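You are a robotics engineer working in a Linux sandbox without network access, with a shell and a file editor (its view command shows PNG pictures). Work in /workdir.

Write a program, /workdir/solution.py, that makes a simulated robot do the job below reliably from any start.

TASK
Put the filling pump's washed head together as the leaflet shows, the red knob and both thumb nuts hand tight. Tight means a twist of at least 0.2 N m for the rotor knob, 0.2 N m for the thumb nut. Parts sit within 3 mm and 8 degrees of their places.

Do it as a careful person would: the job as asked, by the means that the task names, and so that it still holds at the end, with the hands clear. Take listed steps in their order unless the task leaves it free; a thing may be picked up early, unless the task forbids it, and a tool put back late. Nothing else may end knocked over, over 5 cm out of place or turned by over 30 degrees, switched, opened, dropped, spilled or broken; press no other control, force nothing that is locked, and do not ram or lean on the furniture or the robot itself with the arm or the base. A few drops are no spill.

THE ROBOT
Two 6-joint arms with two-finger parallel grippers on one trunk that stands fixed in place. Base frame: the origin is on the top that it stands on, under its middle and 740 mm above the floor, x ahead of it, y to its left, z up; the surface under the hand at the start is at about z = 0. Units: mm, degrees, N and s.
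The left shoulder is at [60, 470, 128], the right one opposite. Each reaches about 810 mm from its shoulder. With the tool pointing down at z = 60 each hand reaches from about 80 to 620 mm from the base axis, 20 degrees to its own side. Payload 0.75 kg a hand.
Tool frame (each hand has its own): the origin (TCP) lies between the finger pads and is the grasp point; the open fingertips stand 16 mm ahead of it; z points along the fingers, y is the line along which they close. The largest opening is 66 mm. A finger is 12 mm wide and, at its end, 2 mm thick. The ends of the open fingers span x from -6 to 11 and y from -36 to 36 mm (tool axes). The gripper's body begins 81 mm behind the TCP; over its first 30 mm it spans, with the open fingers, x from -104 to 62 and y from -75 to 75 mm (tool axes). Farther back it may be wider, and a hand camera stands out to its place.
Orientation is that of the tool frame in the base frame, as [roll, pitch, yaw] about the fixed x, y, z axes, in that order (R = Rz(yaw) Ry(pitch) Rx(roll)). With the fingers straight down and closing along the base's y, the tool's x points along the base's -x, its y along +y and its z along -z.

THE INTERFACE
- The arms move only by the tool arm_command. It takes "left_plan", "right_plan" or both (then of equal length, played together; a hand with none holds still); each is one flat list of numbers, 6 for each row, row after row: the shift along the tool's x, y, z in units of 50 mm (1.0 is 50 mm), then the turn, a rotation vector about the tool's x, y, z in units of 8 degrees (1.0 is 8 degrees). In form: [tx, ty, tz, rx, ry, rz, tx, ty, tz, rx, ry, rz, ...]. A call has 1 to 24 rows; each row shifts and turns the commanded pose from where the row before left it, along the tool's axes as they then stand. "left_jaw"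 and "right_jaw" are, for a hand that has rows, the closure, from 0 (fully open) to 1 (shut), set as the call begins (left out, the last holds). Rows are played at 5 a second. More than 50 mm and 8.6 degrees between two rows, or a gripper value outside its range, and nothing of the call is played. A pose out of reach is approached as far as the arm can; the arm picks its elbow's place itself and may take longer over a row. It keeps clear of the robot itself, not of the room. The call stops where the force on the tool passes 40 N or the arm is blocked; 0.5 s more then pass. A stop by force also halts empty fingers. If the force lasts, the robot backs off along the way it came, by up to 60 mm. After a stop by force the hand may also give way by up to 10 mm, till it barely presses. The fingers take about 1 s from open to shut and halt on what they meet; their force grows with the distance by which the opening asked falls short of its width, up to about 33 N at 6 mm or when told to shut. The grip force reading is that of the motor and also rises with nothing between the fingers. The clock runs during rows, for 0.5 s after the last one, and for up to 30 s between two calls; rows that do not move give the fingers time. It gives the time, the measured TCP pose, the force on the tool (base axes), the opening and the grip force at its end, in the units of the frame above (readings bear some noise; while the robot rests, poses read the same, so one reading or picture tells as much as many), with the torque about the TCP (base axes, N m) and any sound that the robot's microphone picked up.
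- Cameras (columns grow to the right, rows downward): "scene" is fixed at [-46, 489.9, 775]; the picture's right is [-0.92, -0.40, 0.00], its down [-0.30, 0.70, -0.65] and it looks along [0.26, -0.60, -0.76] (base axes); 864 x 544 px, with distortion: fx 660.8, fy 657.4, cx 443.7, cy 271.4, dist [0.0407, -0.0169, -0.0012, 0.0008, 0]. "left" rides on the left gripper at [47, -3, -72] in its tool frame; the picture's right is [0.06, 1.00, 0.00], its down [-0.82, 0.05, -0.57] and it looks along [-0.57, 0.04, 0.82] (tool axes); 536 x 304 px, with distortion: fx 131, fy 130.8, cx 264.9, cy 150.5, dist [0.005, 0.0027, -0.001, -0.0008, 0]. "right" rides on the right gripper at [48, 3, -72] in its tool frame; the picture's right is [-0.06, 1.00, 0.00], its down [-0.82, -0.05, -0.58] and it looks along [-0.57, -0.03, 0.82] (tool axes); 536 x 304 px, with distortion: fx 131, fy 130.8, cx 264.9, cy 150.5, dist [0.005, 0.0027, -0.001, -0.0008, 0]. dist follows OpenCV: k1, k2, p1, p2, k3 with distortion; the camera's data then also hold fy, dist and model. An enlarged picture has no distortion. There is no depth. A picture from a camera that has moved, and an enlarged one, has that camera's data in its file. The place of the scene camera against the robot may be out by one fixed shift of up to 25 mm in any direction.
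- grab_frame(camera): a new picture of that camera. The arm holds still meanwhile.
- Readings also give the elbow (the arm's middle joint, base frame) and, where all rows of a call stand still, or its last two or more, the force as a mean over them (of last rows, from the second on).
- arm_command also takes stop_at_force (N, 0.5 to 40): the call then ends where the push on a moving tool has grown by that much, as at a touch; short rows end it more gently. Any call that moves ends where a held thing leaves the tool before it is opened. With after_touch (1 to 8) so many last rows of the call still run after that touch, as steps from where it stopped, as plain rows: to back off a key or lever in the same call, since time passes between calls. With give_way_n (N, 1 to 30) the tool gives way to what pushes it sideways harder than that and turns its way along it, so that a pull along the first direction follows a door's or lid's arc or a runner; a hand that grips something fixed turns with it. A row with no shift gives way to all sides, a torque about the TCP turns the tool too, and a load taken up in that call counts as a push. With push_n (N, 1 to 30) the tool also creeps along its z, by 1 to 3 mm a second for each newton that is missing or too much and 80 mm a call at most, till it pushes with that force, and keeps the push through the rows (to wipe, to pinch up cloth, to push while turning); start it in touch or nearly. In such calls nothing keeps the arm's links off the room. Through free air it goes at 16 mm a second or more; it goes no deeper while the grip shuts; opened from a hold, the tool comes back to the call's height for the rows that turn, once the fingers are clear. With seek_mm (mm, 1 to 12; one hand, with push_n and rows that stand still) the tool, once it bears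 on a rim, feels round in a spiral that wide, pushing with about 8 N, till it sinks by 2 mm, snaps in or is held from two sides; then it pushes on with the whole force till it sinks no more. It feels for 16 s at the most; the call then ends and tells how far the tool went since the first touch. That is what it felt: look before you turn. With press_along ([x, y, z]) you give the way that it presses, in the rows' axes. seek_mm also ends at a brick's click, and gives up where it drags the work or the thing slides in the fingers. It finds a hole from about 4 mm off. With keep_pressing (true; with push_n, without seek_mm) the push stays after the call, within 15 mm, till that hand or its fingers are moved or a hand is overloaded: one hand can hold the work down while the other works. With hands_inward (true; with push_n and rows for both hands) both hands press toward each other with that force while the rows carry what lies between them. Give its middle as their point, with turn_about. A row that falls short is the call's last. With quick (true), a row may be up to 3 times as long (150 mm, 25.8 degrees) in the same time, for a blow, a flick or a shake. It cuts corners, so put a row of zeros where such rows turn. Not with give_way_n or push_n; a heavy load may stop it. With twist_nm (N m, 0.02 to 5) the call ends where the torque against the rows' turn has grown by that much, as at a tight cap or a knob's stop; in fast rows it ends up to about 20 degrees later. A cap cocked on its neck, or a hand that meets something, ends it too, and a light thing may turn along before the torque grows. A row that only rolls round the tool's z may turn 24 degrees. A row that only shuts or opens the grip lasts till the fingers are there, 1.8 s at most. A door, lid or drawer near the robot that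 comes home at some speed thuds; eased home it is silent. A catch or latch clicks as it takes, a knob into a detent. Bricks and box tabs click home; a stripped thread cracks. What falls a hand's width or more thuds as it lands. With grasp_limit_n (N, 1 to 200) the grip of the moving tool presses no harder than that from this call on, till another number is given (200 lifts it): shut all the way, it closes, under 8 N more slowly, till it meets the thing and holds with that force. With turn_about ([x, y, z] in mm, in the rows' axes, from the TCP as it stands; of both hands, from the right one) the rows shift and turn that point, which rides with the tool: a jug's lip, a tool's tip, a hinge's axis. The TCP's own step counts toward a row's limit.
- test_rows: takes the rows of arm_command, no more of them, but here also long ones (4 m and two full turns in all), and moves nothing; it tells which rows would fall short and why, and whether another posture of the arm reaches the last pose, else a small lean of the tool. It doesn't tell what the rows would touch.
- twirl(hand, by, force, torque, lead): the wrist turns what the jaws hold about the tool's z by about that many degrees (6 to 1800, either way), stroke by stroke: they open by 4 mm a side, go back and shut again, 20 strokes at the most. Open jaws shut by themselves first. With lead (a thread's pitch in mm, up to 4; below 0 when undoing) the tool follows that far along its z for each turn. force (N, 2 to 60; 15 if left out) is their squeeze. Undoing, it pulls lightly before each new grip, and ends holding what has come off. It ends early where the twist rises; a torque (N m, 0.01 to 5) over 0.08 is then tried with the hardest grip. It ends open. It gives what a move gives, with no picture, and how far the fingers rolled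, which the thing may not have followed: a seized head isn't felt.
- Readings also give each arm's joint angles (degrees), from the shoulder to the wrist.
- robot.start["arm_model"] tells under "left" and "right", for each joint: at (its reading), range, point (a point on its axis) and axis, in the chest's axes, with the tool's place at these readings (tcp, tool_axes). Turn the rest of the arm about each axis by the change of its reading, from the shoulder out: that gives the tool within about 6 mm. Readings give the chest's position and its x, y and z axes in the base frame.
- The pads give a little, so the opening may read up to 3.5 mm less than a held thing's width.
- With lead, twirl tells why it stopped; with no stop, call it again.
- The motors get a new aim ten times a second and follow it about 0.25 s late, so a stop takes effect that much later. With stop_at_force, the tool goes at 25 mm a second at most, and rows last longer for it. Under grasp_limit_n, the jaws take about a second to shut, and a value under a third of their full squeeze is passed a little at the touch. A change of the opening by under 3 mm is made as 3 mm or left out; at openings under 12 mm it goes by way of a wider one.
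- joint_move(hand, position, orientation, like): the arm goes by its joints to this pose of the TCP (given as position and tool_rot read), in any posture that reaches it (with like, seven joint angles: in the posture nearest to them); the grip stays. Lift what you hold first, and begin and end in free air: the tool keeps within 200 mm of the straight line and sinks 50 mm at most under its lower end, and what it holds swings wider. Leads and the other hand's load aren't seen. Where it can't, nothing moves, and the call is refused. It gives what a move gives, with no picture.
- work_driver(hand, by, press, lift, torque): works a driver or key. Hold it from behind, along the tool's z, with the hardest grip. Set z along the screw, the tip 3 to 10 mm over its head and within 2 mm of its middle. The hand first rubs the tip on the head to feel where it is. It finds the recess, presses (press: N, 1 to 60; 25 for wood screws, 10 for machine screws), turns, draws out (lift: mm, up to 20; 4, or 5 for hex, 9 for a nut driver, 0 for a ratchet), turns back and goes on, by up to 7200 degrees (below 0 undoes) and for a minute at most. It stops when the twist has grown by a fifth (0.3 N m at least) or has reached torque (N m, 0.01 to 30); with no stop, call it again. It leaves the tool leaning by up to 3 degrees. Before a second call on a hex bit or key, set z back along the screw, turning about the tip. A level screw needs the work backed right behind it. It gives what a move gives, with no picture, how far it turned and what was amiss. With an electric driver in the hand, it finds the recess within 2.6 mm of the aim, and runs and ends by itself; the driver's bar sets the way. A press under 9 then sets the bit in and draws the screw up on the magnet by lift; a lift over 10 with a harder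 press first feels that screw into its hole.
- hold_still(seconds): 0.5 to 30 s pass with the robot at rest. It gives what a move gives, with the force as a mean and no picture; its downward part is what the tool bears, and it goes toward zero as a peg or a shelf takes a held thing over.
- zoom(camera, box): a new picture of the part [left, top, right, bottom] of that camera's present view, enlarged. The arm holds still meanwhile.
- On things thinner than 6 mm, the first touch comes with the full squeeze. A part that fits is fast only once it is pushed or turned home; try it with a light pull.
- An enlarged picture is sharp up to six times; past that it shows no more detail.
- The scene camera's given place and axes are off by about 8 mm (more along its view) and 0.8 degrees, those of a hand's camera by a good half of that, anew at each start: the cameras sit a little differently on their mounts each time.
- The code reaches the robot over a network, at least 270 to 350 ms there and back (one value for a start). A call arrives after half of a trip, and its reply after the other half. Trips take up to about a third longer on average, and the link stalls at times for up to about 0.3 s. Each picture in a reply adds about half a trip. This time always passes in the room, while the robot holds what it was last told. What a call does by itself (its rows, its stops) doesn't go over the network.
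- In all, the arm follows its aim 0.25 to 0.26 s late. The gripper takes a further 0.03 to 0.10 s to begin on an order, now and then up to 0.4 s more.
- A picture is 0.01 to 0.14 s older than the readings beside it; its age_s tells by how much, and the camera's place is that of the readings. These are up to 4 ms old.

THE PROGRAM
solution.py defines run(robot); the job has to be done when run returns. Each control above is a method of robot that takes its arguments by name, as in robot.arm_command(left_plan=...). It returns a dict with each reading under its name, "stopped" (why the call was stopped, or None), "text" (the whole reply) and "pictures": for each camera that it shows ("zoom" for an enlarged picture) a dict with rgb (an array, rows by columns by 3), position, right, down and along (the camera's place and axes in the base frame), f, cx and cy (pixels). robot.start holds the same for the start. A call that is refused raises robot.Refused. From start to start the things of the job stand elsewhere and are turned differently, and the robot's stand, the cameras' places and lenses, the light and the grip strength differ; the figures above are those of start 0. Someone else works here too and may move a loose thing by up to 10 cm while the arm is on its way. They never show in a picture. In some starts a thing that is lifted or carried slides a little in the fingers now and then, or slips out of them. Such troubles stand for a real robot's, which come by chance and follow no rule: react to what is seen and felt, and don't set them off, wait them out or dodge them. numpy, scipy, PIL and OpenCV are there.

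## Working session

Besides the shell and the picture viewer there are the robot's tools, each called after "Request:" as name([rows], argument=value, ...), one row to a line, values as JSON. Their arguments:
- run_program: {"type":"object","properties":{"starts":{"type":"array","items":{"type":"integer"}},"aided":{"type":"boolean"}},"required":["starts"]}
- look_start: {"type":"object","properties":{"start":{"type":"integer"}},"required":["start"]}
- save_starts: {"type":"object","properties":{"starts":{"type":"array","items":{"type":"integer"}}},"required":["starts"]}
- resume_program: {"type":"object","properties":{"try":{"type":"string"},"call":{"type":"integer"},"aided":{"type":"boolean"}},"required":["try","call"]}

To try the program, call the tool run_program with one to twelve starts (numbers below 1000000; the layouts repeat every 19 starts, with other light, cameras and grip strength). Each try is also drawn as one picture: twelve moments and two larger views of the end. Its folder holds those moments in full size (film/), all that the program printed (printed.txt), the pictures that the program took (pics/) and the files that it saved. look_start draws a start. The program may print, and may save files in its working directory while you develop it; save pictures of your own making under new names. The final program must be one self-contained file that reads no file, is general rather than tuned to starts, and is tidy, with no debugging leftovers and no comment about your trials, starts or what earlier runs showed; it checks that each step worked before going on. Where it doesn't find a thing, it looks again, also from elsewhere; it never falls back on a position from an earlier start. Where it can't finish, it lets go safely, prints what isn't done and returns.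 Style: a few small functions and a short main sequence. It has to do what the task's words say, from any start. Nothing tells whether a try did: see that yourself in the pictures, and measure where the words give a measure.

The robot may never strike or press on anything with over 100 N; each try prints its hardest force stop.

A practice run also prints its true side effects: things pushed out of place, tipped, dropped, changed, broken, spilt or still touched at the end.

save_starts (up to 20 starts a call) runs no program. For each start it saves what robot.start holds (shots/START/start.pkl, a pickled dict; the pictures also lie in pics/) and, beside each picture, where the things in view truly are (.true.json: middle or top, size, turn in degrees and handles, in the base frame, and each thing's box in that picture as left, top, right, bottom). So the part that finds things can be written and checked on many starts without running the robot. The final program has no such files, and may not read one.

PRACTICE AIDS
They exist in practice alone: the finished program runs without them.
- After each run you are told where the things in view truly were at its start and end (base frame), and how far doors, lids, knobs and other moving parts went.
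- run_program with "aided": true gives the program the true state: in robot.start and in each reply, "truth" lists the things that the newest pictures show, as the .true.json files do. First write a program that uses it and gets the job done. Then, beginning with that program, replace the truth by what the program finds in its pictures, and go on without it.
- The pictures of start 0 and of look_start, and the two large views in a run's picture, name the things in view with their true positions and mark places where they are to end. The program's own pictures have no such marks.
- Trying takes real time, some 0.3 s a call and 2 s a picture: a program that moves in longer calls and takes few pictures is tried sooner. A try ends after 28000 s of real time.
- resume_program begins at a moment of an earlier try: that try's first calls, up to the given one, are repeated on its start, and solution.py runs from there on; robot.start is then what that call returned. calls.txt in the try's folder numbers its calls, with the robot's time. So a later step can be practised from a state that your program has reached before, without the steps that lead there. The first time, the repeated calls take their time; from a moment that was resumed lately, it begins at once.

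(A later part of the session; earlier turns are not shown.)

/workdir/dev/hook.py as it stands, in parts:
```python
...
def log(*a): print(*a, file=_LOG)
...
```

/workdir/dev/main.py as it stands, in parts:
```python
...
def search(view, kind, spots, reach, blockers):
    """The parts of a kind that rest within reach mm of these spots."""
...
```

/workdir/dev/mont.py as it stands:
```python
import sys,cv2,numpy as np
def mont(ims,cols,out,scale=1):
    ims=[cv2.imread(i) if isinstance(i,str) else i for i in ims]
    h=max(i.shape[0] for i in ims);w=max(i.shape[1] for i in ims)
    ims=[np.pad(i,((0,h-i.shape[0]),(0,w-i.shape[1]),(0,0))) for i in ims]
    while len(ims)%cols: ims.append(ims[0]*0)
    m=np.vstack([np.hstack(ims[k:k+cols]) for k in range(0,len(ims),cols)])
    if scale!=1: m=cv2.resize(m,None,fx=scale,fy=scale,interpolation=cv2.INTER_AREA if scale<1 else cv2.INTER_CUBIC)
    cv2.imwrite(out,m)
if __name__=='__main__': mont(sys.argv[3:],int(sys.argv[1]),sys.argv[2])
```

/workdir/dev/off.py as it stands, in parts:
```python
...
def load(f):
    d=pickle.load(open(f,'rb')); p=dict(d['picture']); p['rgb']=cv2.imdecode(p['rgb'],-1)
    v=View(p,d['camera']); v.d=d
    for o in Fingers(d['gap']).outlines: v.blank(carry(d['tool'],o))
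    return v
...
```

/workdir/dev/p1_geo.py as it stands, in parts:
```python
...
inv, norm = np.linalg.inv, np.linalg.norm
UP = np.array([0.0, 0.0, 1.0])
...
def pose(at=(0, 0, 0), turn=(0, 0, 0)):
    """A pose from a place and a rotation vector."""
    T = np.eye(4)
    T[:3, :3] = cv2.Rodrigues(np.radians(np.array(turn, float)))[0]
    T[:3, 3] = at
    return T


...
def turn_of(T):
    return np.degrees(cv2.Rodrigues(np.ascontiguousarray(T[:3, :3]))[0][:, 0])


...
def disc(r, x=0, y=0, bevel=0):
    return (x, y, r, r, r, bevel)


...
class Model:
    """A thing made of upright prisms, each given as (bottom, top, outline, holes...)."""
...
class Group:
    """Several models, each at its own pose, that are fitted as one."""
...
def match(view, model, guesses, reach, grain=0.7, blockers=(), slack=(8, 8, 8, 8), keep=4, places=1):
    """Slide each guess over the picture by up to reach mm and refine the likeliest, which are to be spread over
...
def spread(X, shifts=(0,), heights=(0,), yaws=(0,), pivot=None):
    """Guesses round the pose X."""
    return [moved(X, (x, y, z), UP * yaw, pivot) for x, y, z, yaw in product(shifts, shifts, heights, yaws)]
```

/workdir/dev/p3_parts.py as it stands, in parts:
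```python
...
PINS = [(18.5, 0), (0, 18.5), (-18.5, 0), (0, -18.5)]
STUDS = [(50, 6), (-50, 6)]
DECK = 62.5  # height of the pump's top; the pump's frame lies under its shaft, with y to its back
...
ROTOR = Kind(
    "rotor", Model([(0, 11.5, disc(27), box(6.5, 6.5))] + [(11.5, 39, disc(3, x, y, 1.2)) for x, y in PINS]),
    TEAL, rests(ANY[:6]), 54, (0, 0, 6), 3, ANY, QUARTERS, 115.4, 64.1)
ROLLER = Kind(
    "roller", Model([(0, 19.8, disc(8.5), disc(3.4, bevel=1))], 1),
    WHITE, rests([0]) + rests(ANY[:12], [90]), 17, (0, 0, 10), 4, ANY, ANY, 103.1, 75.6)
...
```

```bash
cd /workdir; f=runs/026_start38/log.txt; grep -n -E 'CHECKPOINT|TROUBLE|plan |pick |CHECK|lined|lowered|SOUGHT|held|GIVE' $f | sed -n '/CHECKPOINT 9 /,$p' | cut -c1-200 | head -70
```

```text
771:CHECKPOINT 9 call 609 t 839.3
774:  plan left  20 3.9 final
781:  plan left  20 3.7 final
782:  pick [263.9 130.4  10.6] 3 truth None
789:    held [0.  0.2 1.1] [0.9 0.8 0.3] 23.0
793:    held [0.3 0.  0.2] [0.7 1.5 0.3] 23.0
798:    held [0.3 0.  0.2] [1.5 1.1 0.4] 23.0
806:    lined [-1.5 -1.8 13.5] turn [-0.2 -0.1  0.3]
810:    lowered True [-1.8 -0.8  9.3] turn [0.4 0.2 0.2]
827:  CHECK thumb nut None
828:  TROUBLE the thumb nut doesn't sit in its place
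839:  CHECK thumb nut None
841:  plan left  20 3.2 final
847:  plan left  20 2.2 final
848:  pick [208.5 266.5   6.9] 8 truth None
855:    held [0.5 0.3 0.5] [ 0.6 -0.1  0.1] 23.0
859:    held [0.1 0.1 0.1] [0.3 2.8 0.1] 23.0
864:    held [ 0.3  0.2 -0.6] [0.4 7.8 0.1] 23.0
868:    lined [ 0.2 -0.  16.9] turn [-0.1  0.   0.2]
871:    lowered True [-0.1  0.1  7. ] turn [-0.1 -0.3 -0.1]
878:  CHECK thumb nut (array([-0.3,  0.1,  7. ]), np.float64(0.63), np.float64(1.0))
1005:CHECKPOINT 10 call 782 t 1114.5
1094:  plan right  30 22.8 final
1102:  TROUBLE the thumb nut isn't where it was
1115:  CHECK thumb nut None
1202:  plan right  70 33.1 [ 162.1 -107.4   62.8]
1209:  TROUBLE the thumb nut isn't where it was
1222:  CHECK thumb nut None
1313:  plan right  70 33.1 [ 162.  -107.6   62.8]
1320:  TROUBLE the thumb nut isn't where it was
1333:  CHECK thumb nut None
1418:  plan right  70 33.7 [ 162.  -107.4   62.8]
1425:  TROUBLE the thumb nut isn't where it was
1438:  CHECK thumb nut None
1521:  plan right  70 33.8 [ 162.1 -107.3   62.8]
1528:  plan right  110 15.8 [386.   53.1  13. ]
1529:  pick [ 466.9 -216.9    5.3] 77 truth None
1534:  TROUBLE stopped in row 2 (right hand): the force on the tool passed its limit at 47 N (the readings are from after the stop); the commanded pose is now the measured one
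1535:  GIVE UP 32.8
1552:  CHECK thumb nut None
1553:  plan right  110 16.8 [386.   53.1  13. ]
1560:  plan right  110 11.6 [386.   53.1  13. ]
1561:  pick [ 462.9 -201.     9.5] 94 truth None
1564:  TROUBLE stopped in row 4 (right hand): the force on the tool passed its limit at 40 N (the readings are from after the stop); the commanded pose is now the measured one
1565:  GIVE UP 36.0
1582:  CHECK thumb nut None
1583:  plan right  110 12.6 [386.   53.1  13. ]
1588:  plan right  30 9.9 final
1595:  TROUBLE the thumb nut isn't where it was
1608:  CHECK thumb nut None
1697:  plan right  70 35.2 [ 162.  -107.5   62.9]
1704:  TROUBLE the thumb nut isn't where it was
1709:  TROUBLE the thumb nut couldn't be fitted
```

```bash
cd /workdir; f=runs/026_start41/log.txt; n=$(grep -n 'TROUBLE.*held thing' $f | head -1 | cut -d: -f1); sed -n "$((n-16)),$((n+50))p" $f | cut -c1-220 | grep -v joint
```

```text
  #377 510.7  L=1 | [232.5, -45.3, 115.7] F [0.9, -3.0, 4.2] M [0.29, 0.13, -0.04] g 52.3 30.0  
  #378 511.7  L=1 | [232.8, -45.6, 114.2] F [6.6, -16.4, 5.1] M [0.38, 0.12, -0.1] g 52.3 29.5  
  #379 512.8  L=1 | [233.0, -46.7, 114.2] F [1.6, -0.7, 13.5] M [0.43, 0.2, -0.02] g 52.3 29.4  
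    lowered False [0.8 0.4 6.5] turn [ 0.  -0.7 -0. ]
  #380 530.1  L=2 push_n=6 seek_mm=3 | [233.5, -46.4, 113.8] F [-6.9, 13.6, 12.4] M [0.18, 0.42, -0.14] g 52.3 29.9  the left tool went since the first touch: [0.6, 0.4, -0.4]
    SOUGHT [0.9 0.6 6.2] turn [-0.2 -1.2  0.8]
  #382 532.2  L=1 | [233.1, -47.1, 114.0] F [-5.8, 14.4, 0.9] M [-0.35, 0.02, 0.11] g 52.3 29.4  
  #383 533.3  L=1 | [233.1, -47.1, 113.7] F [0.4, 2.1, 13.3] M [0.14, 0.18, -0.1] g 52.3 29.0  
    lowered False [1.2 0.5 6. ] turn [ 0.2 -0.6 -0. ]
  #384 534.5  L=2 | [232.9, -47.4, 139.9] F [1.0, -0.9, -7.2] M [-0.31, -0.05, -0.03] g 52.3 29.4  
  TROUBLE the disc doesn't go on
  GIVE UP 52.3
  #387 541.5  L=24 | [305.0, 55.2, 203.5] F [-3.7, 4.6, -3.6] M [-0.21, -0.2, 0.03] g 0.0 22.2 STOP heard: thud / stopped in row 21 (left hand): the held thing left the tool; the commanded pose is now the measured one
  TROUBLE stopped in row 21 (left hand): the held thing left the tool; the commanded pose is now the measured one
  #392 548.3  L=12 | [303.7, 405.0, 201.2] F [3.0, -1.8, 0.3] M [-0.13, -0.31, -0.02] g 0.0 22.5  
  #394 552.7  R=16 | [218.9, -76.1, 199.5] F [-1.5, -3.4, -0.7] M [-0.29, 0.02, -0.02] g 65.9 0.0  
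  #395 553.8  R=1 | [219.4, -73.9, 197.1] F [-3.0, -8.0, -3.0] M [-0.25, 0.05, 0.02] g 65.9 0.0  
    v119 Group 0.64 n372 at [221.3 -51.4  93.4] tilt 0.1 yaw -94.1
    pump right [-2.7 -0.4  0. ] 0.1 z 0.2
    v120 DISC 0.39 n133 at [221.  -54.7  90. ] tilt 19.3 yaw -94.6
  #399 559.1  R=12 | [219.5, -69.9, 199.1] F [2.2, 5.9, 2.1] M [-0.2, 0.06, 0.04] g 65.9 0.1  
  #400 560.1  R=1 | [219.9, -71.0, 197.2] F [3.0, 9.1, 2.4] M [-0.22, 0.2, 0.0] g 65.9 0.1  
    v121 Group 0.59 n447 at [221.2 -52.7  93.4] tilt 0.1 yaw -93.9
    pump right [ 1.4  0.  -0. ] 0.2 z 0.2
    v122 DISC 0.27 n222 at [216.9 -56.   97. ] tilt 26.7 yaw -89.5
  CHECK disc None
  #404 565.5  R=12 | [313.1, -401.2, 199.6] F [5.5, 2.2, 1.6] M [0.1, -0.17, 0.0] g 65.9 0.0  
  #406 568.1  L=7 L_jaw=0.0 | [274.1, 219.2, 195.8] F [-3.8, 4.6, -5.3] M [-0.23, -0.26, -0.06] g 65.9 0.1  
    v124 DISC 0.86 n268 at [292.6  71.3  10. ] tilt 0.2 yaw -7.9
    INSP disc [293.   69.6   6.7] 0.77 1 -> [292.6  71.3  10. ] 0.86 0
  plan right  10 1.5 final
  #412 573.2  L=7 | [303.1, 404.4, 200.3] F [5.2, -1.4, 4.1] M [0.09, 0.34, 0.01] g 65.9 0.2  
  #414 577.6  R=16 R_jaw=0.03 | [298.6, 75.6, 66.3] F [-0.3, 0.9, 3.7] M [-0.22, -0.01, 0.01] g 65.9 0.1  
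  #415 578.9  R=2 R_jaw=0.03 | [302.5, 75.0, 53.2] F [0.4, 1.8, 3.6] M [-0.19, 0.2, -0.01] g 65.9 0.0  
    v125 DISC 0.88 n255 at [287.8  77.3  13.3] tilt 0.5 yaw -8.0
    INSP disc [292.6  71.3  10. ] 0.86 0 -> [287.8  77.3  13.3] 0.88 1
  plan right  10 -0.3 final
  pick [287.8  77.3  13.3] 1 truth None
  #417 581.3  R=3 R_jaw=0.03 | [295.1, 80.6, 36.9] F [0.5, 2.9, 4.2] M [-0.2, 0.18, 0.01] g 65.9 0.0  
  #418 582.4  R=1 | [295.4, 80.4, 31.1] F [-0.1, -0.1, 4.0] M [-0.18, 0.18, 0.03] g 65.9 0.0  
  #419 583.4  R=1 | [295.6, 79.2, 23.5] F [-5.0, -10.2, 2.0] M [-0.2, 0.15, 0.0] g 65.9 0.0  
  #420 585.1  R=2 grasp_limit_n=200 R_jaw=1.0 | [296.4, 80.3, 22.6] F [-5.9, -12.7, 1.4] M [0.22, 0.02, 0.01] g 52.6 30.2  
  #421 586.6  R=3 | [295.8, 79.4, 51.4] F [1.2, 3.5, -6.7] M [0.24, -0.07, 0.0] g 52.6 30.4  
    v126 DISC 0.75 n221 at [287.2  76.6  42.4] tilt 0.7 yaw -7.9
    held [-0.1  0.2  0.8] [-0.2  0.1  0.1] 52.6
  #424 590.0  R=8 | [228.5, -46.9, 152.6] F [1.5, 2.3, 3.0] M [-0.22, -0.01, -0.01] g 52.6 30.2  
  #425 591.0  R=1 | [229.5, -47.0, 145.7] F [-0.1, 0.7, 4.1] M [-0.24, 0.16, -0.02] g 52.6 30.1  
    v127 DISC 0.75 n219 at [221.1 -51.9 133.5] tilt 0.3 yaw -3.8
    held [-0.1  0.1  0.8] [-0.2 -0.   0.1] 52.6
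    v128 Group 0.58 n426 at [220.5 -51.6  93.4] tilt 0.1 yaw -91.8
    pump right [-1.1 -0.7  0. ] 2.1 z 0.2
  #428 593.4  R=1 | [229.1, -45.9, 135.0] F [-1.0, -0.8, 3.1] M [-0.13, -0.01, -0.02] g 52.6 30.2  
    v129 DISC 0.76 n220 at [220.4 -51.1 123.6] tilt 0.3 yaw -2.1
    held [-0.1  0.2  0.8] [-0.2 -0.   0.1] 52.6
    v130 Group 0.54 n392 at [220.7 -51.5  93.4] tilt 0.1 yaw -93.6
    pump right [-0.1  0.1  0. ] -1.8 z 0.2
  #431 595.7  R=1 | [229.2, -47.2, 131.7] F [5.7, 13.1, 1.0] M [-0.19, 0.2, -0.02] g 52.6 30.0  
  #432 596.8  R=1 | [228.3, -47.6, 133.1] F [0.7, 2.1, -7.0] M [0.22, -0.19, 0.03] g 52.6 30.0  
  #433 597.9  R=1 | [229.5, -46.6, 135.9] F [1.4, 5.3, -4.2] M [-0.19, 0.01, 0.03] g 52.6 29.5  
    lined [ 0.5  0.4 22.7] turn [0.2 0.  0. ]
  #434 598.9  R=1 | [229.3, -47.5, 131.5] F [-0.2, -0.1, 2.0] M [0.07, 0.03, -0.01] g 52.6 29.6  
  #435 600.0  R=1 | [228.8, -46.9, 127.1] F [0.3, 1.7, 3.5] M [-0.32, 0.07, 0.01] g 52.6 30.2  
```

```bash
cd /workdir; f=runs/026_start38/log.txt; sed -n '790,840p' $f | grep -v joint | cut -c1-170; sed -n '1005,1103p' $f | grep -E 'INSP|plan|TROUBLE' | cut -c1-150
```

```text
  #626 865.4  L=12 | [228.2, -101.1, 178.5] F [1.0, -2.1, 3.5] M [0.21, 0.17, -0.01] g 23.0 33.2  
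  #627 866.6  L=2 | [227.0, -102.0, 154.9] F [-0.1, 1.0, 3.3] M [0.19, 0.03, 0.03] g 23.0 33.3  
    v158 NUT 0.62 n101 at [ 225.  -106.5  143.1] tilt 0.3 yaw 160.5
    held [0.3 0.  0.2] [0.7 1.5 0.3] 23.0
    v159 Group 0.60 n135 at [238.4 -59.3  97.4] tilt 0.0 yaw -94.7
    pump left [ 1.6 -0.6 -0. ] -0.2 z 0.2
  #630 868.8  L=1 | [225.5, -104.8, 152.0] F [-4.2, 18.0, -3.8] M [0.06, -0.06, 0.07] g 23.0 32.7  
    v160 NUT 0.64 n100 at [ 223.3 -109.8  143.2] tilt 1.6 yaw 160.1
    held [0.3 0.  0.2] [1.5 1.1 0.4] 23.0
    v161 Group 0.65 n127 at [238.4 -59.3  97.4] tilt 0.0 yaw -94.7
    pump left [ 0.  0. -0.] 0.0 z 0.2
  #633 870.9  L=1 | [229.0, -101.2, 146.7] F [0.7, -0.2, 2.4] M [-0.29, 0.06, -0.11] g 23.0 33.0  
  #634 871.9  L=1 | [228.3, -101.8, 144.1] F [-1.2, 7.2, 1.4] M [0.21, -0.04, 0.11] g 23.0 32.4  
  #635 873.1  L=1 | [228.5, -103.8, 145.6] F [-2.8, 12.2, -4.1] M [0.07, 0.04, 0.05] g 23.0 33.0  
  #636 874.1  L=1 | [228.4, -102.6, 145.1] F [-4.3, 18.9, -5.1] M [-0.29, -0.02, -0.03] g 23.0 33.1  
  #637 875.1  L=1 | [228.4, -102.8, 142.8] F [4.8, -20.9, 3.5] M [0.26, 0.19, 0.03] g 23.0 32.9  
    lined [-1.5 -1.8 13.5] turn [-0.2 -0.1  0.3]
  #638 876.1  L=1 | [228.2, -103.2, 138.7] F [5.7, -20.1, 3.4] M [0.26, 0.16, 0.03] g 23.0 32.9  
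  #639 877.1  L=1 | [228.2, -103.4, 138.5] F [4.9, -21.8, 5.6] M [0.26, 0.2, 0.03] g 23.0 33.3  
  #640 878.1  L=1 | [228.3, -103.7, 138.5] F [-1.1, 5.7, 4.1] M [0.04, 0.13, -0.02] g 23.0 32.9  
    lowered True [-1.8 -0.8  9.3] turn [0.4 0.2 0.2]
  #641 880.4  L=2 grasp_limit_n=200 L_jaw=0.5 | [228.4, -103.9, 138.7] F [-0.4, -0.9, 1.4] M [0.23, -0.08, 0.05] g 33.1 0.0  
  #642 881.6  L=2 | [227.8, -104.1, 163.8] F [-4.3, 19.4, -5.3] M [-0.23, -0.17, 0.0] g 33.1 0.1  
    v162 Group 0.59 n213 at [238.3 -59.1  97.4] tilt 0.0 yaw -94.7
    pump left [-0.3 -0.1 -0. ] -0.0 z 0.2
    v163 NUT 0.25 n110 at [ 224.9 -107.9  119. ] tilt 2.8 yaw -94.7
  #647 889.9  L=24 | [354.7, 320.1, 223.3] F [7.7, -4.0, 3.1] M [0.14, 0.09, -0.05] g 33.1 0.0  
  #648 892.1  L=7 | [301.2, 404.4, 197.8] F [4.5, -2.0, 1.4] M [0.0, 0.02, -0.03] g 33.1 0.0  
  #650 896.5  R=16 | [213.2, -133.2, 214.2] F [-0.6, -1.0, -1.6] M [-0.21, 0.05, 0.01] g 42.1 0.1  
    v164 Group 0.61 n635 at [239.1 -58.   97.4] tilt 0.0 yaw -94.5
    pump right [-1.   0.6  0. ] 0.2 z 0.2
    v165 NUT 0.24 n148 at [ 223.  -114.4  125.7] tilt 24.1 yaw -94.8
  #654 902.1  R=12 | [217.0, -131.1, 214.7] F [1.3, 1.0, -3.7] M [0.29, -0.05, 0.02] g 42.1 0.0  
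    v166 Group 0.49 n611 at [238.8 -58.7  97.4] tilt 0.0 yaw -94.3
    pump right [ 0.7 -0.2 -0. ] 0.2 z 0.2
    v167 NUT 0.26 n132 at [ 224.3 -109.5  122.7] tilt 21.9 yaw -91.8
  CHECK thumb nut None
  TROUBLE the thumb nut doesn't sit in its place
  #660 909.9  R=12 | [216.4, -132.3, 218.7] F [-2.0, -2.9, -1.6] M [-0.1, -0.05, 0.02] g 42.1 0.1  
    v168 Group 0.60 n655 at [238.7 -57.9  97.4] tilt 0.0 yaw -94.5
    pump right [-0.8 -0.2  0. ] -0.2 z 0.2
    v169 NUT 0.27 n143 at [ 223.7 -114.8  127. ] tilt 15.2 yaw -94.6
  #664 915.6  R=12 | [216.6, -129.6, 215.8] F [3.6, 8.0, 1.2] M [0.02, -0.12, 0.02] g 42.1 0.1  
    v170 Group 0.50 n618 at [238.5 -58.7  97.4] tilt 0.0 yaw -94.3
    pump right [ 0.8 -0.1 -0. ] 0.3 z 0.2
    v171 NUT 0.23 n130 at [ 223.8 -109.4  122.6] tilt 21.2 yaw -91.9
  CHECK thumb nut None
  #667 test left hand would fall short: (row 13: the arm would meet the other arm; short by 6.0 mm and 2.0 degrees; anothe
    INSP thumb nut [253.9 -57.1 129.2] 0.6 79 -> [253.  -50.1 136. ] 0.54 76
    INSP thumb nut [280.3  30.4  16.2] 0.51 84 -> [272.6  31.3  17.9] 0.43 82
    INSP thumb nut [122.1 180.4  15.9] 0.51 92 -> [122.2 176.9  18.6] 0.41 92
    INSP thumb nut [203.   44.2  18.2] 0.51 100 -> [198.8  44.3  22.1] 0.38 101
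    INSP thumb nut [471.1  99.1  13.7] 0.58 100 -> [463.   97.5   8.1] 0.54 99
    INSP thumb nut [487.8 -45.4  12.7] 0.56 17 -> [496.7 -46.9  19.8] 0.41 30
    INSP thumb nut [ 351.5 -302.4   16.7] 0.46 64 -> [ 349.  -294.7   11.3] 0.32 64
    INSP thumb nut [ 263.4 -192.4   12.5] 0.46 24 -> [ 263.8 -188.3   10.1] 0.38 7
    INSP thumb nut [ 279.1 -166.2   16.7] 0.45 82 -> [ 285.2 -164.7   16.6] 0.34 95
    INSP thumb nut [ 464.8 -218.8    9.1] 0.6 13 -> [ 469.2 -218.7    1.6] 0.59 15
    INSP thumb nut [ 301.9 -104.6   15.9] 0.51 93 -> [307.  -99.3  10.4] 0.42 87
    INSP thumb nut [ 130.3 -117.2   76. ] 0.5 99 -> [ 127.8 -125.2   82.9] 0.43 103
    INSP thumb nut [143.2 -19.1  16. ] 0.49 103 -> [152.9 -11.5  11.4] 0.43 103
    INSP thumb nut [127.3 208.8  18.4] 0.45 94 -> [124.3 215.9  18.1] 0.32 97
    INSP thumb nut [121.5 209.5  15.7] 0.56 80 -> [121.6 209.3  14. ] 0.42 80
    INSP thumb nut [125.7 150.4  14.5] 0.52 95 -> [125.1 146.6  19.4] 0.44 98
    INSP thumb nut [ 152.3 -420.1   17.1] 0.53 81 -> [ 151.4 -417.7   21.6] 0.37 81
    INSP thumb nut [ 260.  -186.1   14.6] 0.52 90 -> [ 263.1 -179.1    7.5] 0.52 90
    INSP thumb nut [ 422.2 -173.8   13.6] 0.47 77 -> [ 422.2 -173.8   18.9] 0.44 67
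    INSP thumb nut [ 121.  -307.    12.2] 0.56 58 -> [ 119.7 -305.9   12.9] 0.43 58
    INSP thumb nut [ 120.7 -228.8   12.9] 0.54 57 -> [ 117.1 -223.4   17.9] 0.48 58
    INSP thumb nut [ 3.5 19.2 14.9] 0.58 50 -> [ 4.  14.9  9.2] 0.46 51
    INSP thumb nut [122.5 150.8  12.9] 0.58 60 -> [116.6 147.7  20.9] 0.49 62
    INSP thumb nut [379.5 433.1  13.1] 0.48 49 -> [386.5 441.6  14.1] 0.33 57
    INSP thumb nut [436.3 322.4  11.2] 0.47 33 -> [436.8 323.5  12.6] 0.32 45
    INSP thumb nut [409.6 344.8  16.7] 0.46 88 -> [411.7 350.3  13.8] 0.4 93
    INSP thumb nut [ 16.9 -19.8  14.7] 0.51 51 -> [ 12.4 -22.6  18.2] 0.49 50
    INSP thumb nut [ -2.  -17.3  11.4] 0.46 30 -> [  6.  -21.6  17.2] 0.44 50
    INSP thumb nut [114.  240.5  13.8] 0.54 50 -> [112.6 232.   21. ] 0.41 51
    INSP thumb nut [108.5 129.5  13.7] 0.48 46 -> [115.1 133.3  15.2] 0.35 60
  plan right  30 22.8 final
    INSP thumb nut [ 469.2 -218.7    1.6] 0.59 15 -> [ 478.3 -211.3   -5.9] 0.37 31
  TROUBLE the thumb nut isn't where it was
```

```bash
cd /workdir; f=runs/026_start41/log.txt; sed -n '/CHECKPOINT 5/,/GIVE UP/p' $f | grep -E 'lined|lowered|SOUGHT|pump |held|plan|seek' | cut -c1-190; python3 - <<'EOF'
import re,glob
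rows=[]
for f in sorted(glob.glob('/workdir/runs/02[56]_start*/log.txt')):
    kind=None;last=None;lined=None
    for l in open(f):
        if l.startswith('====='): kind=l.split()[1]
        if kind in('thumb','knob'):
            if 'lined' in l: lined=l.split('[')[1].split(']')[0]
            if 'lowered' in l: last=l.strip().split('turn')[0]
            if 'CHECK ' in l and last:
                m=re.search(r'array\(\[(.*?)\]',l)
                rows.append((float(last.split(']')[0].split()[-1].strip('[')),kind,f.split('/')[-2],lined,last,m and m.group(1))); last=None
for r in sorted(rows)[-22:]: print(*r[1:],sep=' | ')
print(len(rows),[r[0] for r in sorted(rows)])
EOF
```

```text
  plan left  10 1.3 final
  plan left  10 0.3 final
    held [-1.1  0.3  0.8] [0.6 1.5 0.6] 52.6
    held [-1.1  0.2  1. ] [0.3 0.8 0.8] 52.6
    pump left [ 0. -0.  0.] 0.0 z 0.1
    held [-1.1  0.2  0.9] [0.3 1.1 0.7] 52.6
    pump left [-0.2 -0.2  0. ] 0.1 z 0.1
    lined [-0.2  0.7 21.2] turn [ 0.1  0.4 -0.1]
    lowered False [0.5 0.5 6.4] turn [ 0.2 -0.8 -0. ]
  #343 460.7  L=2 push_n=6 seek_mm=3 | [233.3, -45.8, 114.9] F [-7.4, 12.1, 7.9] M [0.08, 0.12, 0.01] g 52.6 29.9  the left tool went since the first touch: [0.4, 1.0, -0.3]
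    SOUGHT [-0.2  0.5  6.2] turn [ 0.3 -1.5  0.6]
    lowered False [0.5 0.5 6. ] turn [-0.  -0.9 -0.1]
    held [-1.2  0.3  1.4] [0.6 2.1 0.7] 52.6
    pump left [0.2 0.3 0. ] -0.0 z 0.1
    held [-1.2  0.3  1.3] [0.8 2.4 0.4] 52.6
    pump left [-0.1 -0.3  0. ] 0.1 z 0.1
    lined [ 0.1  0.  21.7] turn [ 0.1 -0.1 -0. ]
    lowered False [0.7 0.5 6.1] turn [-0.3 -0.3  0. ]
  #360 493.9  L=2 push_n=6 seek_mm=3 | [232.0, -46.1, 114.1] F [-3.8, 12.7, 7.9] M [-0.31, 0.02, 0.11] g 52.6 30.3  the left tool went since the first touch: [-1.2, 0.6, -0.2]
    SOUGHT [ 0.3 -0.7  6.2] turn [-0.2 -1.9  2.5]
    lowered False [ 0.3 -0.2  6.1] turn [ 0.  -0.5  0.1]
    held [-1.2  0.3  1.6] [1.3 3.6 0.1] 52.6
    pump left [-0.2  0.4  0. ] -0.2 z 0.2
    held [-1.2  0.3  1.7] [ 1.1  3.1 -0.2] 52.6
    pump left [ 0.  -0.4  0. ] 0.1 z 0.2
    lined [-0.3 -0.  22.9] turn [-0.1  0.1 -0.1]
    lowered False [0.8 0.4 6.5] turn [ 0.  -0.7 -0. ]
  #380 530.1  L=2 push_n=6 seek_mm=3 | [233.5, -46.4, 113.8] F [-6.9, 13.6, 12.4] M [0.18, 0.42, -0.14] g 52.3 29.9  the left tool went since the first touch: [0.6, 0.4, -0.4]
    SOUGHT [0.9 0.6 6.2] turn [-0.2 -1.2  0.8]
    lowered False [1.2 0.5 6. ] turn [ 0.2 -0.6 -0. ]
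thumb | 026_start46 |  0.4 -0.6 15.7 | lowered True [ 0.5 -1.3  8.3]  |  0.2, -0.9,  7.9
thumb | 025_start23 | -0.  -0.1 16.1 | lowered True [-0.4  0.5  8.4]  | 0.1, 1.2, 8.3
thumb | 026_start44 |  0.3  0.4 17.1 | lowered True [ 0.4 -0.6  8.5]  | -0. , -0.3,  8.6
thumb | 026_start44 | -0.5 -0.4 15.1 | lowered True [0.5 0.1 8.5]  | 0.5, 0.6, 8.8
thumb | 026_start47 | -0.2  0.4 15.  | lowered True [-0.5  0.3  8.5]  |  0.7, -0.2,  7.9
thumb | 025_start19 |  0.4 -0.6 17.4 | lowered True [-0.   0.6  8.6]  | 0. , 0.4, 8.2
thumb | 025_start20 |  0.8 -1.5 15.  | lowered True [-0.2 -0.4  8.7]  | -0.1, -0.6,  8. 
thumb | 026_start40 |  0.8 -0.6 17.2 | lowered True [ 0.6 -0.   8.7]  | -0.6, -0.3,  6. 
thumb | 026_start40 | -0.5  0.5 15.5 | lowered True [ 0.2 -0.5  8.7]  | -0. , -1. ,  8.3
thumb | 026_start41 |  0.2  0.8 13.6 | lowered True [0.  0.1 8.7]  |  0.3, -0.1,  8.3
thumb | 025_start33 |  0.   0.2 15.2 | lowered True [ 0.4 -0.7  8.9]  | -0.1, -0. ,  7.4
thumb | 025_start33 | -0.1 -0.  16.3 | lowered True [-0.9 -0.3  8.9]  | -1.5,  0.1,  9.2
thumb | 026_start48 | -0.2  0.1 15.9 | lowered True [-0.3  0.3  8.9]  | -0.7, -0.3,  9. 
thumb | 025_start24 | -1.4 -1.8 12.7 | lowered True [-0.  -0.4  9. ]  | -0.2, -0.1,  8.9
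thumb | 025_start28 | -0.5 -0.3 16.3 | lowered True [-0.3 -0.4  9. ]  |  0.2, -0. ,  9. 
thumb | 026_start42 | -0.4  0.3 17.2 | lowered True [-0.7  0.8  9. ]  |  0.4, -0.4,  8.5
thumb | 025_start23 |  1.  -0.  15.4 | lowered True [0.1 0.8 9.1]  | -0.1, -1.2,  6.2
thumb | 025_start31 | -0.1 -0.7 13.6 | lowered True [ 0.  -0.1  9.1]  |  0.3, -0.3,  9.1
thumb | 026_start38 | -1.5 -1.8 13.5 | lowered True [-1.8 -0.8  9.3]  | None
thumb | 026_start49 |  0.1  0.2 14.6 | lowered True [-0.3 -0.5  9.3]  |  0.1, -0.7,  6.5
thumb | 026_start49 |  0.7  0.2 16.1 | lowered True [-0.   0.   9.3]  |  0. , -0.5,  7.9
thumb | 026_start47 |  0.8 -0.9 17.1 | lowered True [ 0.1 -0.1  9.4]  | -0.2, -0.2,  8.7
63 [1.9, 6.5, 6.5, 6.8, 6.8, 6.8, 6.9, 6.9, 6.9, 7.0, 7.0, 7.0, 7.0, 7.0, 7.1, 7.1, 7.1, 7.1, 7.2, 7.2, 7.4, 7.5, 7.6, 7.6, 7.7, 7.8, 7.8, 7.8, 7.8, 7.9, 7.9, 7.9, 8.0, 8.0, 8.0, 8.0, 8.1, 8.1, 8.2, 8.3, 8.3, 8.3, 8.4, 8.5, 8.5, 8.5, 8.6, 8.7, 8.7, 8.7, 8.7, 8.9, 8.9, 8.9, 9.0, 9.0, 9.0, 9.1, 9.1, 9.3, 9.3, 9.3, 9.4]
```

```bash
cd /workdir; f=runs/026_start38/log.txt; grep -B1 -E 'INSP thumb nut \[ ?(260\.|263\.4|464\.8|471\.1)' $f | head -12 | cut -c1-150; sed -n '1521,1536p' $f | grep -E ' v[0-9]+|INSP' | cut -c1-150
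```

```text
    v196 NUT 0.54 n98 at [463.   97.5   8.1] tilt 99.0 yaw 14.7
    INSP thumb nut [471.1  99.1  13.7] 0.58 100 -> [463.   97.5   8.1] 0.54 99
--
    v201 NUT 0.38 n153 at [ 263.8 -188.3   10.1] tilt 6.6 yaw -89.6
    INSP thumb nut [ 263.4 -192.4   12.5] 0.46 24 -> [ 263.8 -188.3   10.1] 0.38 7
--
    v204 NUT 0.59 n145 at [ 469.2 -218.7    1.6] tilt 15.0 yaw -0.8
    INSP thumb nut [ 464.8 -218.8    9.1] 0.6 13 -> [ 469.2 -218.7    1.6] 0.59 15
--
    v218 NUT 0.52 n160 at [ 263.1 -179.1    7.5] tilt 89.8 yaw 26.1
    INSP thumb nut [ 260.  -186.1   14.6] 0.52 90 -> [ 263.1 -179.1    7.5] 0.52 90
--
    v445 NUT 0.44 n141 at [ 466.9 -216.9    5.3] tilt 77.3 yaw 86.6
    INSP thumb nut [ 458.6 -201.3    6.2] 0.61 59 -> [ 466.9 -216.9    5.3] 0.44 77
```

```bash
cd /workdir/runs/026_start38; python3 ../../dev/mont.py 3 /tmp/m.png v196.jpg v201.jpg v204.jpg v218.jpg v445.jpg v200.jpg
```

```text
(no output)
```

View /tmp/m.png

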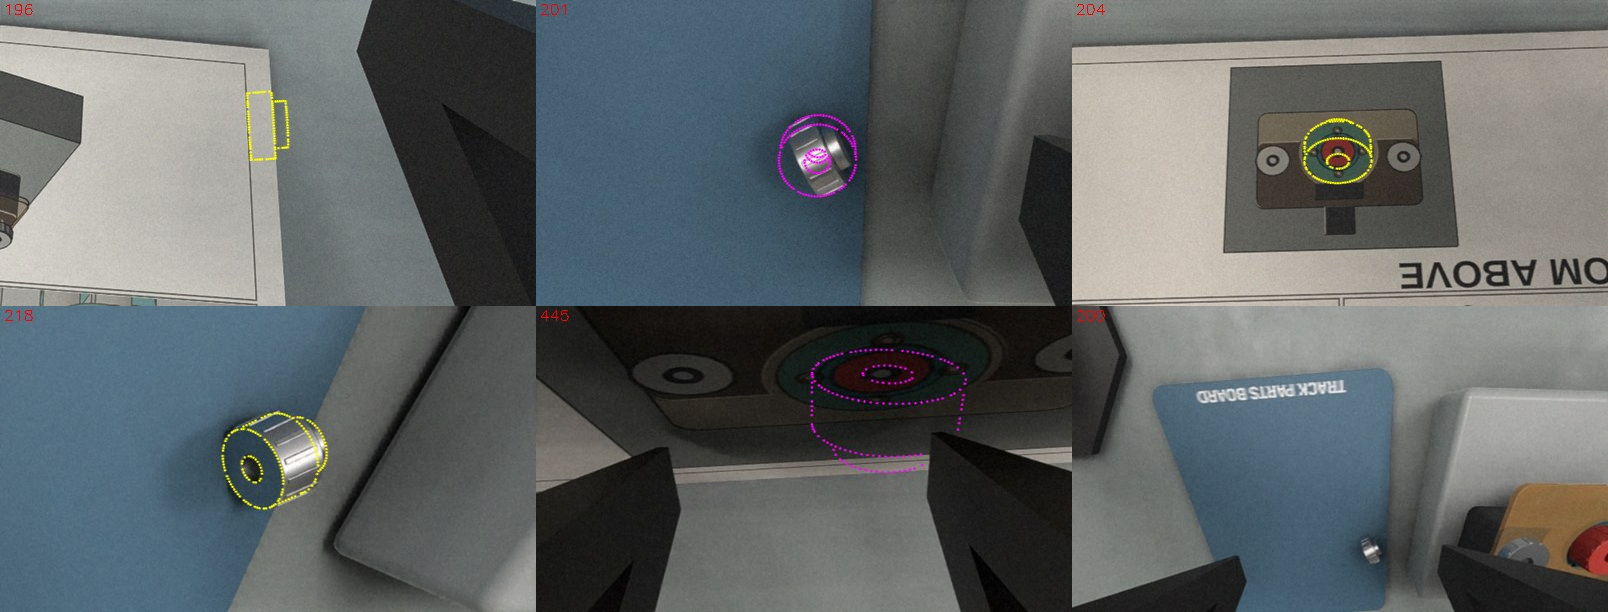

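```bash
cd /workdir; cat dev/off.py; cat > dev/rotyaw.py <<'EOF'
import sys,re,glob
from off import *
for d in sorted(glob.glob('/workdir/runs/026_start*')):
    L=open(d+'/log.txt').read().split('\n'); out=[]; n=0
    for i,l in enumerate(L):
        if l.startswith('CHECKPOINT'): n=int(l.split()[1])
        m=re.match(r'\s+v(\d+) Group ([\d.]+) n(\d+)',l)
        if m and 1<=n<=5 and int(m.group(3))>330:
            st=pickle.load(open(f'{d}/ck_{n}.pkl','rb')); P=st['pump']
            v=load(f'{d}/v{int(m.group(1)):03}.pkl')
            v=v[0] if isinstance(v,tuple) else v
            R=Group([(ROTOR.model,pose(UP*64.1))]+[(ROLLER.model,pose((*p,75.6))) for p in PINS[:n-1]])
            S=Model([(DECK, 124, disc(4, x, y, 1)) for x, y in STUDS]+[(97.3,115.4,disc(3.95,bevel=1))])
            X,s=match(v,S,spread(P,yaws=(-2,0,2)),8,0.6,[(R,P)],(3,1,.3,2))[0]
            Y,t=match(v,R,spread(X,yaws=(-6,-3,0,3,6)),3,0.6,[(S,X)],(1,1,.3,5))[0]
            out.append(f'{n}:{turn_of(inv(X)@Y)[2]:.1f}({s:.1f},{t:.1f})')
    print(d[-2:],*out[:12])
EOF
cd dev; python3 rotyaw.py
```

```text
import sys,pickle,glob,time,json; sys.path.insert(0,'/workdir/dev')
from main import *
import main
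from mont import mont
np.set_printoptions(suppress=True, linewidth=220, precision=1)
NAMES={'pump rotor':ROTOR,'pump roller':ROLLER,'rotor disc':DISC,'rotor knob':KNOB,'tube track':TRACK,'pump cover':COVER,'thumb nut':NUT}
def load(f):
    d=pickle.load(open(f,'rb')); p=dict(d['picture']); p['rgb']=cv2.imdecode(p['rgb'],-1)
    v=View(p,d['camera']); v.d=d
    for o in Fingers(d['gap']).outlines: v.blank(carry(d['tool'],o))
    return v
def truth(s): return json.load(open(f'/workdir/shots/{s%19}/pics/000_scene.true.json'))['things']
def draw(v,items,s=1):
    im=cv2.resize(v.rgb[:,:,::-1],None,fx=s,fy=s,interpolation=cv2.INTER_CUBIC)
    for model,X in items:
        for u in v.contour(model,X)[1]: cv2.circle(im,tuple((((u+.5)*s-.5)*16).astype(int).tolist()),9,(0,255,255),-1,cv2.LINE_AA,4)
    return im
def tguesses(t):
    k=NAMES[t['name']]; c=np.array(t['centre']); base=pose(c,UP*t['yaw'])@pose(-k.model.middle)
    if t['tilt']<2: return [base]
    if t['tilt']>80: return [pose(c,UP*a)@about('x',90)@pose(-k.model.middle) for a in range(0,360,15)]
    return [moved(base,turn=t['tilt']*np.array([np.cos(a),np.sin(a),0]),pivot=c) for a in np.arange(12)*np.pi/6]
38 1:0.7(0.5,0.6) 1:0.3(0.5,0.7) 1:-0.4(0.6,0.7) 2:-0.6(0.7,0.6) 2:-0.8(0.7,0.6) 2:-2.3(0.7,0.7) 3:-1.8(0.7,0.5) 3:-1.8(0.6,0.6) 3:-1.4(0.6,0.6) 4:-1.5(0.7,0.5) 4:-1.5(0.7,0.5) 4:1.8(0.7,0.6)
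39 1:0.2(0.6,0.7) 1:0.2(0.8,0.8) 1:0.1(0.6,0.7) 1:0.3(0.8,0.7) 1:0.3(0.6,0.7) 1:0.2(0.8,0.7) 1:0.3(0.6,0.7) 1:0.2(0.8,0.8) 1:0.2(0.6,0.7) 1:0.3(0.8,0.8) 1:0.2(0.6,0.7) 1:0.2(0.8,0.7)
40 1:0.4(0.5,0.6) 1:-0.2(0.7,0.6) 2:0.1(0.8,0.7) 2:0.1(0.8,0.6) 2:0.6(0.8,0.6) 3:0.3(0.6,0.6) 3:0.3(0.7,0.6) 3:0.4(0.7,0.7) 4:0.6(0.7,0.6) 4:0.5(0.7,0.6) 4:-0.8(0.7,0.6)
41 1:0.0(0.5,0.6) 1:-0.2(0.5,0.6) 1:-0.0(0.5,0.6) 2:-0.2(0.6,0.5) 2:-0.3(0.6,0.6) 2:-0.9(0.6,0.6) 3:-1.7(0.4,0.6) 3:-1.2(0.4,0.5) 3:-0.2(0.6,0.6) 4:-0.3(0.7,0.6) 4:-0.3(0.7,0.6) 4:0.2(0.7,0.6)
42 1:-3.1(0.4,0.6) 1:0.1(0.5,0.6) 1:0.2(0.7,0.6) 2:0.5(0.7,0.7) 2:0.6(0.7,0.6) 2:-2.5(0.7,0.6) 3:-2.9(0.6,0.7) 3:-2.8(0.5,0.7) 3:-2.5(0.6,0.7) 4:-2.7(0.7,0.7) 4:-2.7(0.7,0.6) 4:-2.1(0.7,0.7)
43 1:-0.1(0.6,0.6) 2:0.0(0.7,0.7) 2:0.1(0.7,0.7) 2:0.3(0.7,0.7) 3:0.8(0.6,0.6) 3:0.7(0.6,0.6) 3:1.1(0.6,0.6) 4:0.4(0.7,0.5) 4:0.5(0.7,0.5) 4:1.5(0.7,0.6) 5:0.4(0.6,0.2)
44 1:-0.0(0.6,0.7) 1:-0.0(0.6,0.7) 1:-1.2(0.6,0.7) 2:-1.3(0.7,0.6) 2:-1.3(0.7,0.6) 2:0.4(0.7,0.7) 3:-0.1(0.5,0.6) 3:-0.3(0.6,0.5) 3:-0.2(0.6,0.6) 4:-0.1(0.6,0.6) 4:-0.1(0.6,0.6) 4:-1.7(0.7,0.6)
45 1:0.2(0.5,0.6) 1:0.2(0.5,0.6) 1:-0.1(0.6,0.7) 2:0.1(0.6,0.7) 2:0.1(0.7,0.7) 2:-0.5(0.6,0.7) 3:-1.4(0.5,0.4) 3:-1.0(0.5,0.5) 3:-0.7(0.6,0.6) 4:-1.0(0.7,0.6) 4:-1.0(0.7,0.6) 4:-1.6(0.7,0.6)
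46 1:-0.2(0.5,0.6) 1:-0.1(0.6,0.6) 1:0.9(0.6,0.6) 2:0.6(0.7,0.7) 2:0.6(0.7,0.7) 2:-1.3(0.7,0.7) 3:-1.0(0.5,0.6) 3:-1.0(0.6,0.6) 3:-0.5(0.6,0.6) 4:-0.9(0.6,0.6) 4:-0.1(0.6,0.5) 4:-0.0(0.8,0.6)
47 1:0.2(0.5,0.6) 1:0.1(0.5,0.6) 1:-0.8(0.6,0.7) 2:-1.2(0.7,0.6) 2:-1.2(0.7,0.6) 2:0.6(0.7,0.7) 3:0.2(0.7,0.6) 3:0.3(0.7,0.6) 3:-0.5(0.8,0.7) 4:-1.0(0.6,0.5) 4:-1.4(0.6,0.5) 4:-0.1(0.7,0.5)
48 1:3.3(0.4,0.6) 1:-0.5(0.4,0.6) 1:-1.2(0.6,0.6) 2:-1.2(0.6,0.6) 2:-1.2(0.6,0.6) 2:-0.5(0.6,0.6) 3:-0.4(0.5,0.5) 3:-0.4(0.5,0.5) 3:0.6(0.5,0.5) 4:0.7(0.7,0.5) 4:0.6(0.7,0.5) 4:0.4(0.7,0.6)
49 1:0.2(0.6,0.7) 1:0.3(0.5,0.7) 1:0.6(0.7,0.7) 2:0.8(0.7,0.7) 2:0.9(0.7,0.7) 2:1.2(0.6,0.5) 2:1.5(0.6,0.5) 2:-1.2(0.8,0.6) 3:0.2(0.4,0.7) 3:-1.3(0.6,0.7) 3:-1.5(0.6,0.7) 4:-1.5(0.7,0.6)
```

```bash
cd /workdir; f=runs/026_start46/log.txt; sed -n '/CHECKPOINT 6/,/lined/p' $f | grep -v -E 'joint|Group|pump ' | cut -c1-170 | head -80; for d in runs/026_start*; do echo -n "$(basename $d) seeks: "; awk '/^=====/{k=$2} /SOUGHT/{printf k" "}' $d/log.txt; echo; done
```

```text
CHECKPOINT 6 call 325 t 458.8
===== knob 458.8
  plan left  10 0.7 final
  #327 466.7  L=24 L_jaw=0.45 | [261.2, 221.3, 137.6] F [-0.3, 0.3, 3.9] M [0.13, 0.11, -0.05] g 35.6 0.2  
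  #328 468.0  L=2 L_jaw=0.45 | [258.2, 225.3, 73.9] F [0.5, 0.1, 3.9] M [0.08, 0.17, 0.06] g 35.6 0.0  
  #329 469.3  L=2 L_jaw=0.45 | [258.2, 226.6, 60.5] F [0.4, 0.2, 3.7] M [0.18, 0.13, -0.05] g 35.6 0.1  
    v100 KNOB 0.66 n152 at [260.5 223.2  17. ] tilt 0.3 yaw -0.1
    INSP knob [258.9 224.4  17.5] 0.64 0 -> [260.5 223.2  17. ] 0.66 0
  plan left  10 -0.3 final
  pick [260.5 223.2  17. ] 0 truth None
  #331 472.1  L=4 L_jaw=0.45 | [255.6, 229.2, 40.8] F [0.1, 0.2, 5.6] M [0.2, 0.2, 0.07] g 35.6 0.0  
  #332 473.3  L=1 | [255.2, 230.1, 33.3] F [0.8, 0.3, 4.1] M [0.19, 0.22, 0.07] g 35.6 0.1  
  #333 474.4  L=1 | [255.4, 228.8, 28.1] F [1.4, 0.3, 4.8] M [0.18, 0.19, 0.07] g 35.6 0.1  
  #334 480.4  L=2 grasp_limit_n=200 L_jaw=1.0 | [255.7, 229.2, 27.7] F [0.1, -0.3, 6.3] M [0.0, -0.05, 0.03] g 29.3 21.4  
  TROUBLE the knob wasn't caught
  GIVE UP 29.3
  #336 483.0  L=2 grasp_limit_n=200 L_jaw=0.45 | [256.3, 229.3, 28.0] F [-1.6, 3.5, -1.3] M [-0.09, -0.02, 0.0] g 36.1 0.0  
  #337 484.5  L=3 | [257.8, 228.5, 63.4] F [0.2, -1.2, -6.7] M [-0.15, -0.19, -0.06] g 36.1 0.0  
  #341 489.4  L=2 grasp_limit_n=200 L_jaw=0.33 | [259.1, 228.6, 64.6] F [2.0, -0.6, -1.3] M [-0.02, 0.06, 0.07] g 44.1 0.2  
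  #342 490.9  L=3 | [258.7, 229.4, 105.1] F [-0.4, -2.1, -5.9] M [-0.13, -0.19, -0.05] g 44.1 0.1  
  #344 493.7  L=8 | [326.2, 28.7, 214.0] F [-5.6, 10.3, -4.6] M [-0.08, -0.04, 0.02] g 44.1 0.0  
    v102 KNOB 0.19 n161 at [335.3  -5.  117.6] tilt 21.3 yaw -4.5
  #348 499.5  L=13 | [328.1, 26.6, 212.4] F [-2.4, 3.8, -4.4] M [-0.27, -0.1, 0.01] g 44.1 0.1  
    v104 KNOB 0.16 n155 at [352.4   9.9 118.8] tilt 20.0 yaw -4.5
  CHECK knob None
  plan left  10 0.7 final
  #352 505.4  L=12 L_jaw=0.45 | [258.0, 230.1, 68.5] F [-0.3, -0.5, 3.8] M [0.16, 0.06, -0.05] g 36.1 0.1  
  #353 506.4  L=1 L_jaw=0.45 | [256.7, 231.1, 56.9] F [0.8, -0.2, 4.2] M [0.15, 0.18, 0.04] g 36.1 0.1  
    v105 KNOB 0.77 n138 at [260.4 221.5  17.8] tilt 0.7 yaw -0.1
    INSP knob [260.5 223.2  17. ] 0.64 0 -> [260.4 221.5  17.8] 0.77 1
  plan left  10 -0.3 final
  pick [260.4 221.5  17.8] 1 truth None
  #355 509.0  L=3 L_jaw=0.45 | [255.4, 228.6, 42.2] F [0.5, -0.1, 4.4] M [0.2, 0.2, 0.03] g 36.1 0.0  
  #356 510.1  L=1 | [254.2, 228.5, 32.3] F [1.5, -0.5, 4.3] M [0.16, 0.18, 0.0] g 36.1 0.0  
  #357 511.2  L=1 | [254.1, 227.5, 27.7] F [0.4, -0.4, 5.3] M [0.19, 0.18, 0.03] g 36.1 0.1  
  #358 517.3  L=2 grasp_limit_n=200 L_jaw=1.0 | [254.4, 227.0, 27.7] F [-0.3, -0.3, 6.5] M [0.19, 0.1, -0.04] g 28.8 21.8  
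  TROUBLE the knob wasn't caught
  GIVE UP 28.8
  #360 520.4  L=2 grasp_limit_n=200 L_jaw=0.46 | [254.8, 227.3, 27.7] F [1.8, -2.0, 0.7] M [0.17, 0.21, 0.04] g 35.8 0.0  
  #361 521.8  L=3 | [255.6, 227.9, 63.1] F [0.9, -0.3, -6.4] M [-0.15, -0.22, -0.05] g 35.8 0.2  
  #365 526.9  L=2 grasp_limit_n=200 L_jaw=0.34 | [254.7, 226.6, 63.7] F [-1.4, -0.1, 0.3] M [0.15, 0.04, -0.01] g 43.8 0.0  
  #366 528.4  L=3 | [255.4, 227.1, 104.8] F [2.2, -0.8, -6.1] M [-0.19, -0.17, -0.02] g 43.8 0.1  
  #368 531.5  L=9 | [325.1, 26.1, 215.7] F [-5.9, 10.9, -4.1] M [0.02, -0.09, 0.0] g 43.8 0.0  
    v107 KNOB 0.19 n158 at [335.5  -5.4 117.3] tilt 22.0 yaw -4.4
  #372 537.2  L=12 | [328.1, 27.0, 213.8] F [4.0, -7.7, 4.2] M [0.25, 0.05, 0.05] g 43.8 0.1  
    v109 KNOB 0.20 n151 at [353.4  11.6 122.5] tilt 23.2 yaw -6.3
  CHECK knob None
  plan left  10 0.7 final
  #376 542.6  L=10 L_jaw=0.45 | [252.9, 224.8, 68.5] F [1.5, -0.3, 4.2] M [0.18, 0.01, 0.0] g 35.8 0.0  
  #377 543.7  L=1 L_jaw=0.45 | [256.6, 226.2, 55.2] F [0.6, 0.0, 4.3] M [0.17, 0.17, -0.01] g 35.8 0.0  
    v110 KNOB 0.79 n143 at [258.8 219.7  17.7] tilt 0.7 yaw -0.1
    INSP knob [260.4 221.5  17.8] 0.64 1 -> [258.8 219.7  17.7] 0.79 1
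  plan left  10 -0.3 final
  pick [258.8 219.7  17.7] 1 truth None
  #379 546.1  L=3 L_jaw=0.45 | [253.6, 223.4, 40.7] F [0.8, -0.6, 3.8] M [0.25, 0.1, -0.06] g 35.8 0.1  
  #380 547.2  L=1 | [252.7, 225.9, 34.2] F [-0.3, -0.8, 5.4] M [0.25, 0.11, -0.09] g 35.8 0.0  
  #381 548.2  L=1 | [252.5, 226.3, 28.2] F [0.1, -0.3, 4.5] M [0.22, 0.12, -0.07] g 35.8 0.1  
  #382 549.8  L=2 grasp_limit_n=200 L_jaw=1.0 | [253.3, 226.1, 27.6] F [1.6, -2.4, 4.4] M [0.18, 0.14, 0.01] g 23.2 22.3  
  #383 551.3  L=3 | [253.8, 226.3, 62.9] F [0.8, -1.1, -7.3] M [-0.2, -0.16, 0.02] g 23.2 22.5  
    v111 KNOB 0.84 n98 at [260.  216.8  53.6] tilt 0.7 yaw -0.3
    held [ 1.  -3.2  0.1] [-1.  -0.1 -0.1] 23.2
  #386 555.2  L=10 | [333.8, 9.8, 169.9] F [3.0, -5.6, 3.1] M [0.12, 0.14, -0.01] g 23.2 21.9  
  #387 556.6  L=2 | [335.2, 10.3, 153.5] F [0.6, 0.6, 3.9] M [0.25, 0.11, 0.06] g 23.2 22.1  
    v112 KNOB 0.72 n100 at [342.6   4.8 141.7] tilt 0.2 yaw 24.3
    held [ 1.  -3.1 -0. ] [-0.6 -0.1 -0. ] 23.2
  #390 559.0  L=1 | [336.5, 9.7, 146.4] F [1.7, -0.7, 4.0] M [0.17, 0.18, 0.04] g 23.2 22.1  
    v114 KNOB 0.73 n98 at [344.1   4.3 134.2] tilt 0.2 yaw 24.1
    held [ 1.  -3.1 -0.1] [-0.6 -0.  -0.1] 23.2
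  #393 561.4  L=1 | [336.8, 7.6, 143.4] F [-5.9, 9.7, -0.4] M [0.29, 0.09, 0.02] g 23.2 22.3  
  #394 562.7  L=1 | [336.6, 7.2, 141.5] F [-4.5, 8.3, -1.4] M [-0.12, 0.01, 0.0] g 23.2 22.3  
    lined [-0.5 -0.1 14. ] turn [-0.2  0.2 -0.2]
026_start38 seeks: track 
026_start39 seeks: 
026_start40 seeks: cover 
026_start41 seeks: disc disc disc knob track track track thumb 
026_start42 seeks: track 
026_start43 seeks: 
026_start44 seeks: 
026_start45 seeks: knob cover 
026_start46 seeks: track 
026_start47 seeks: 
026_start48 seeks: 
026_start49 seeks: 
```

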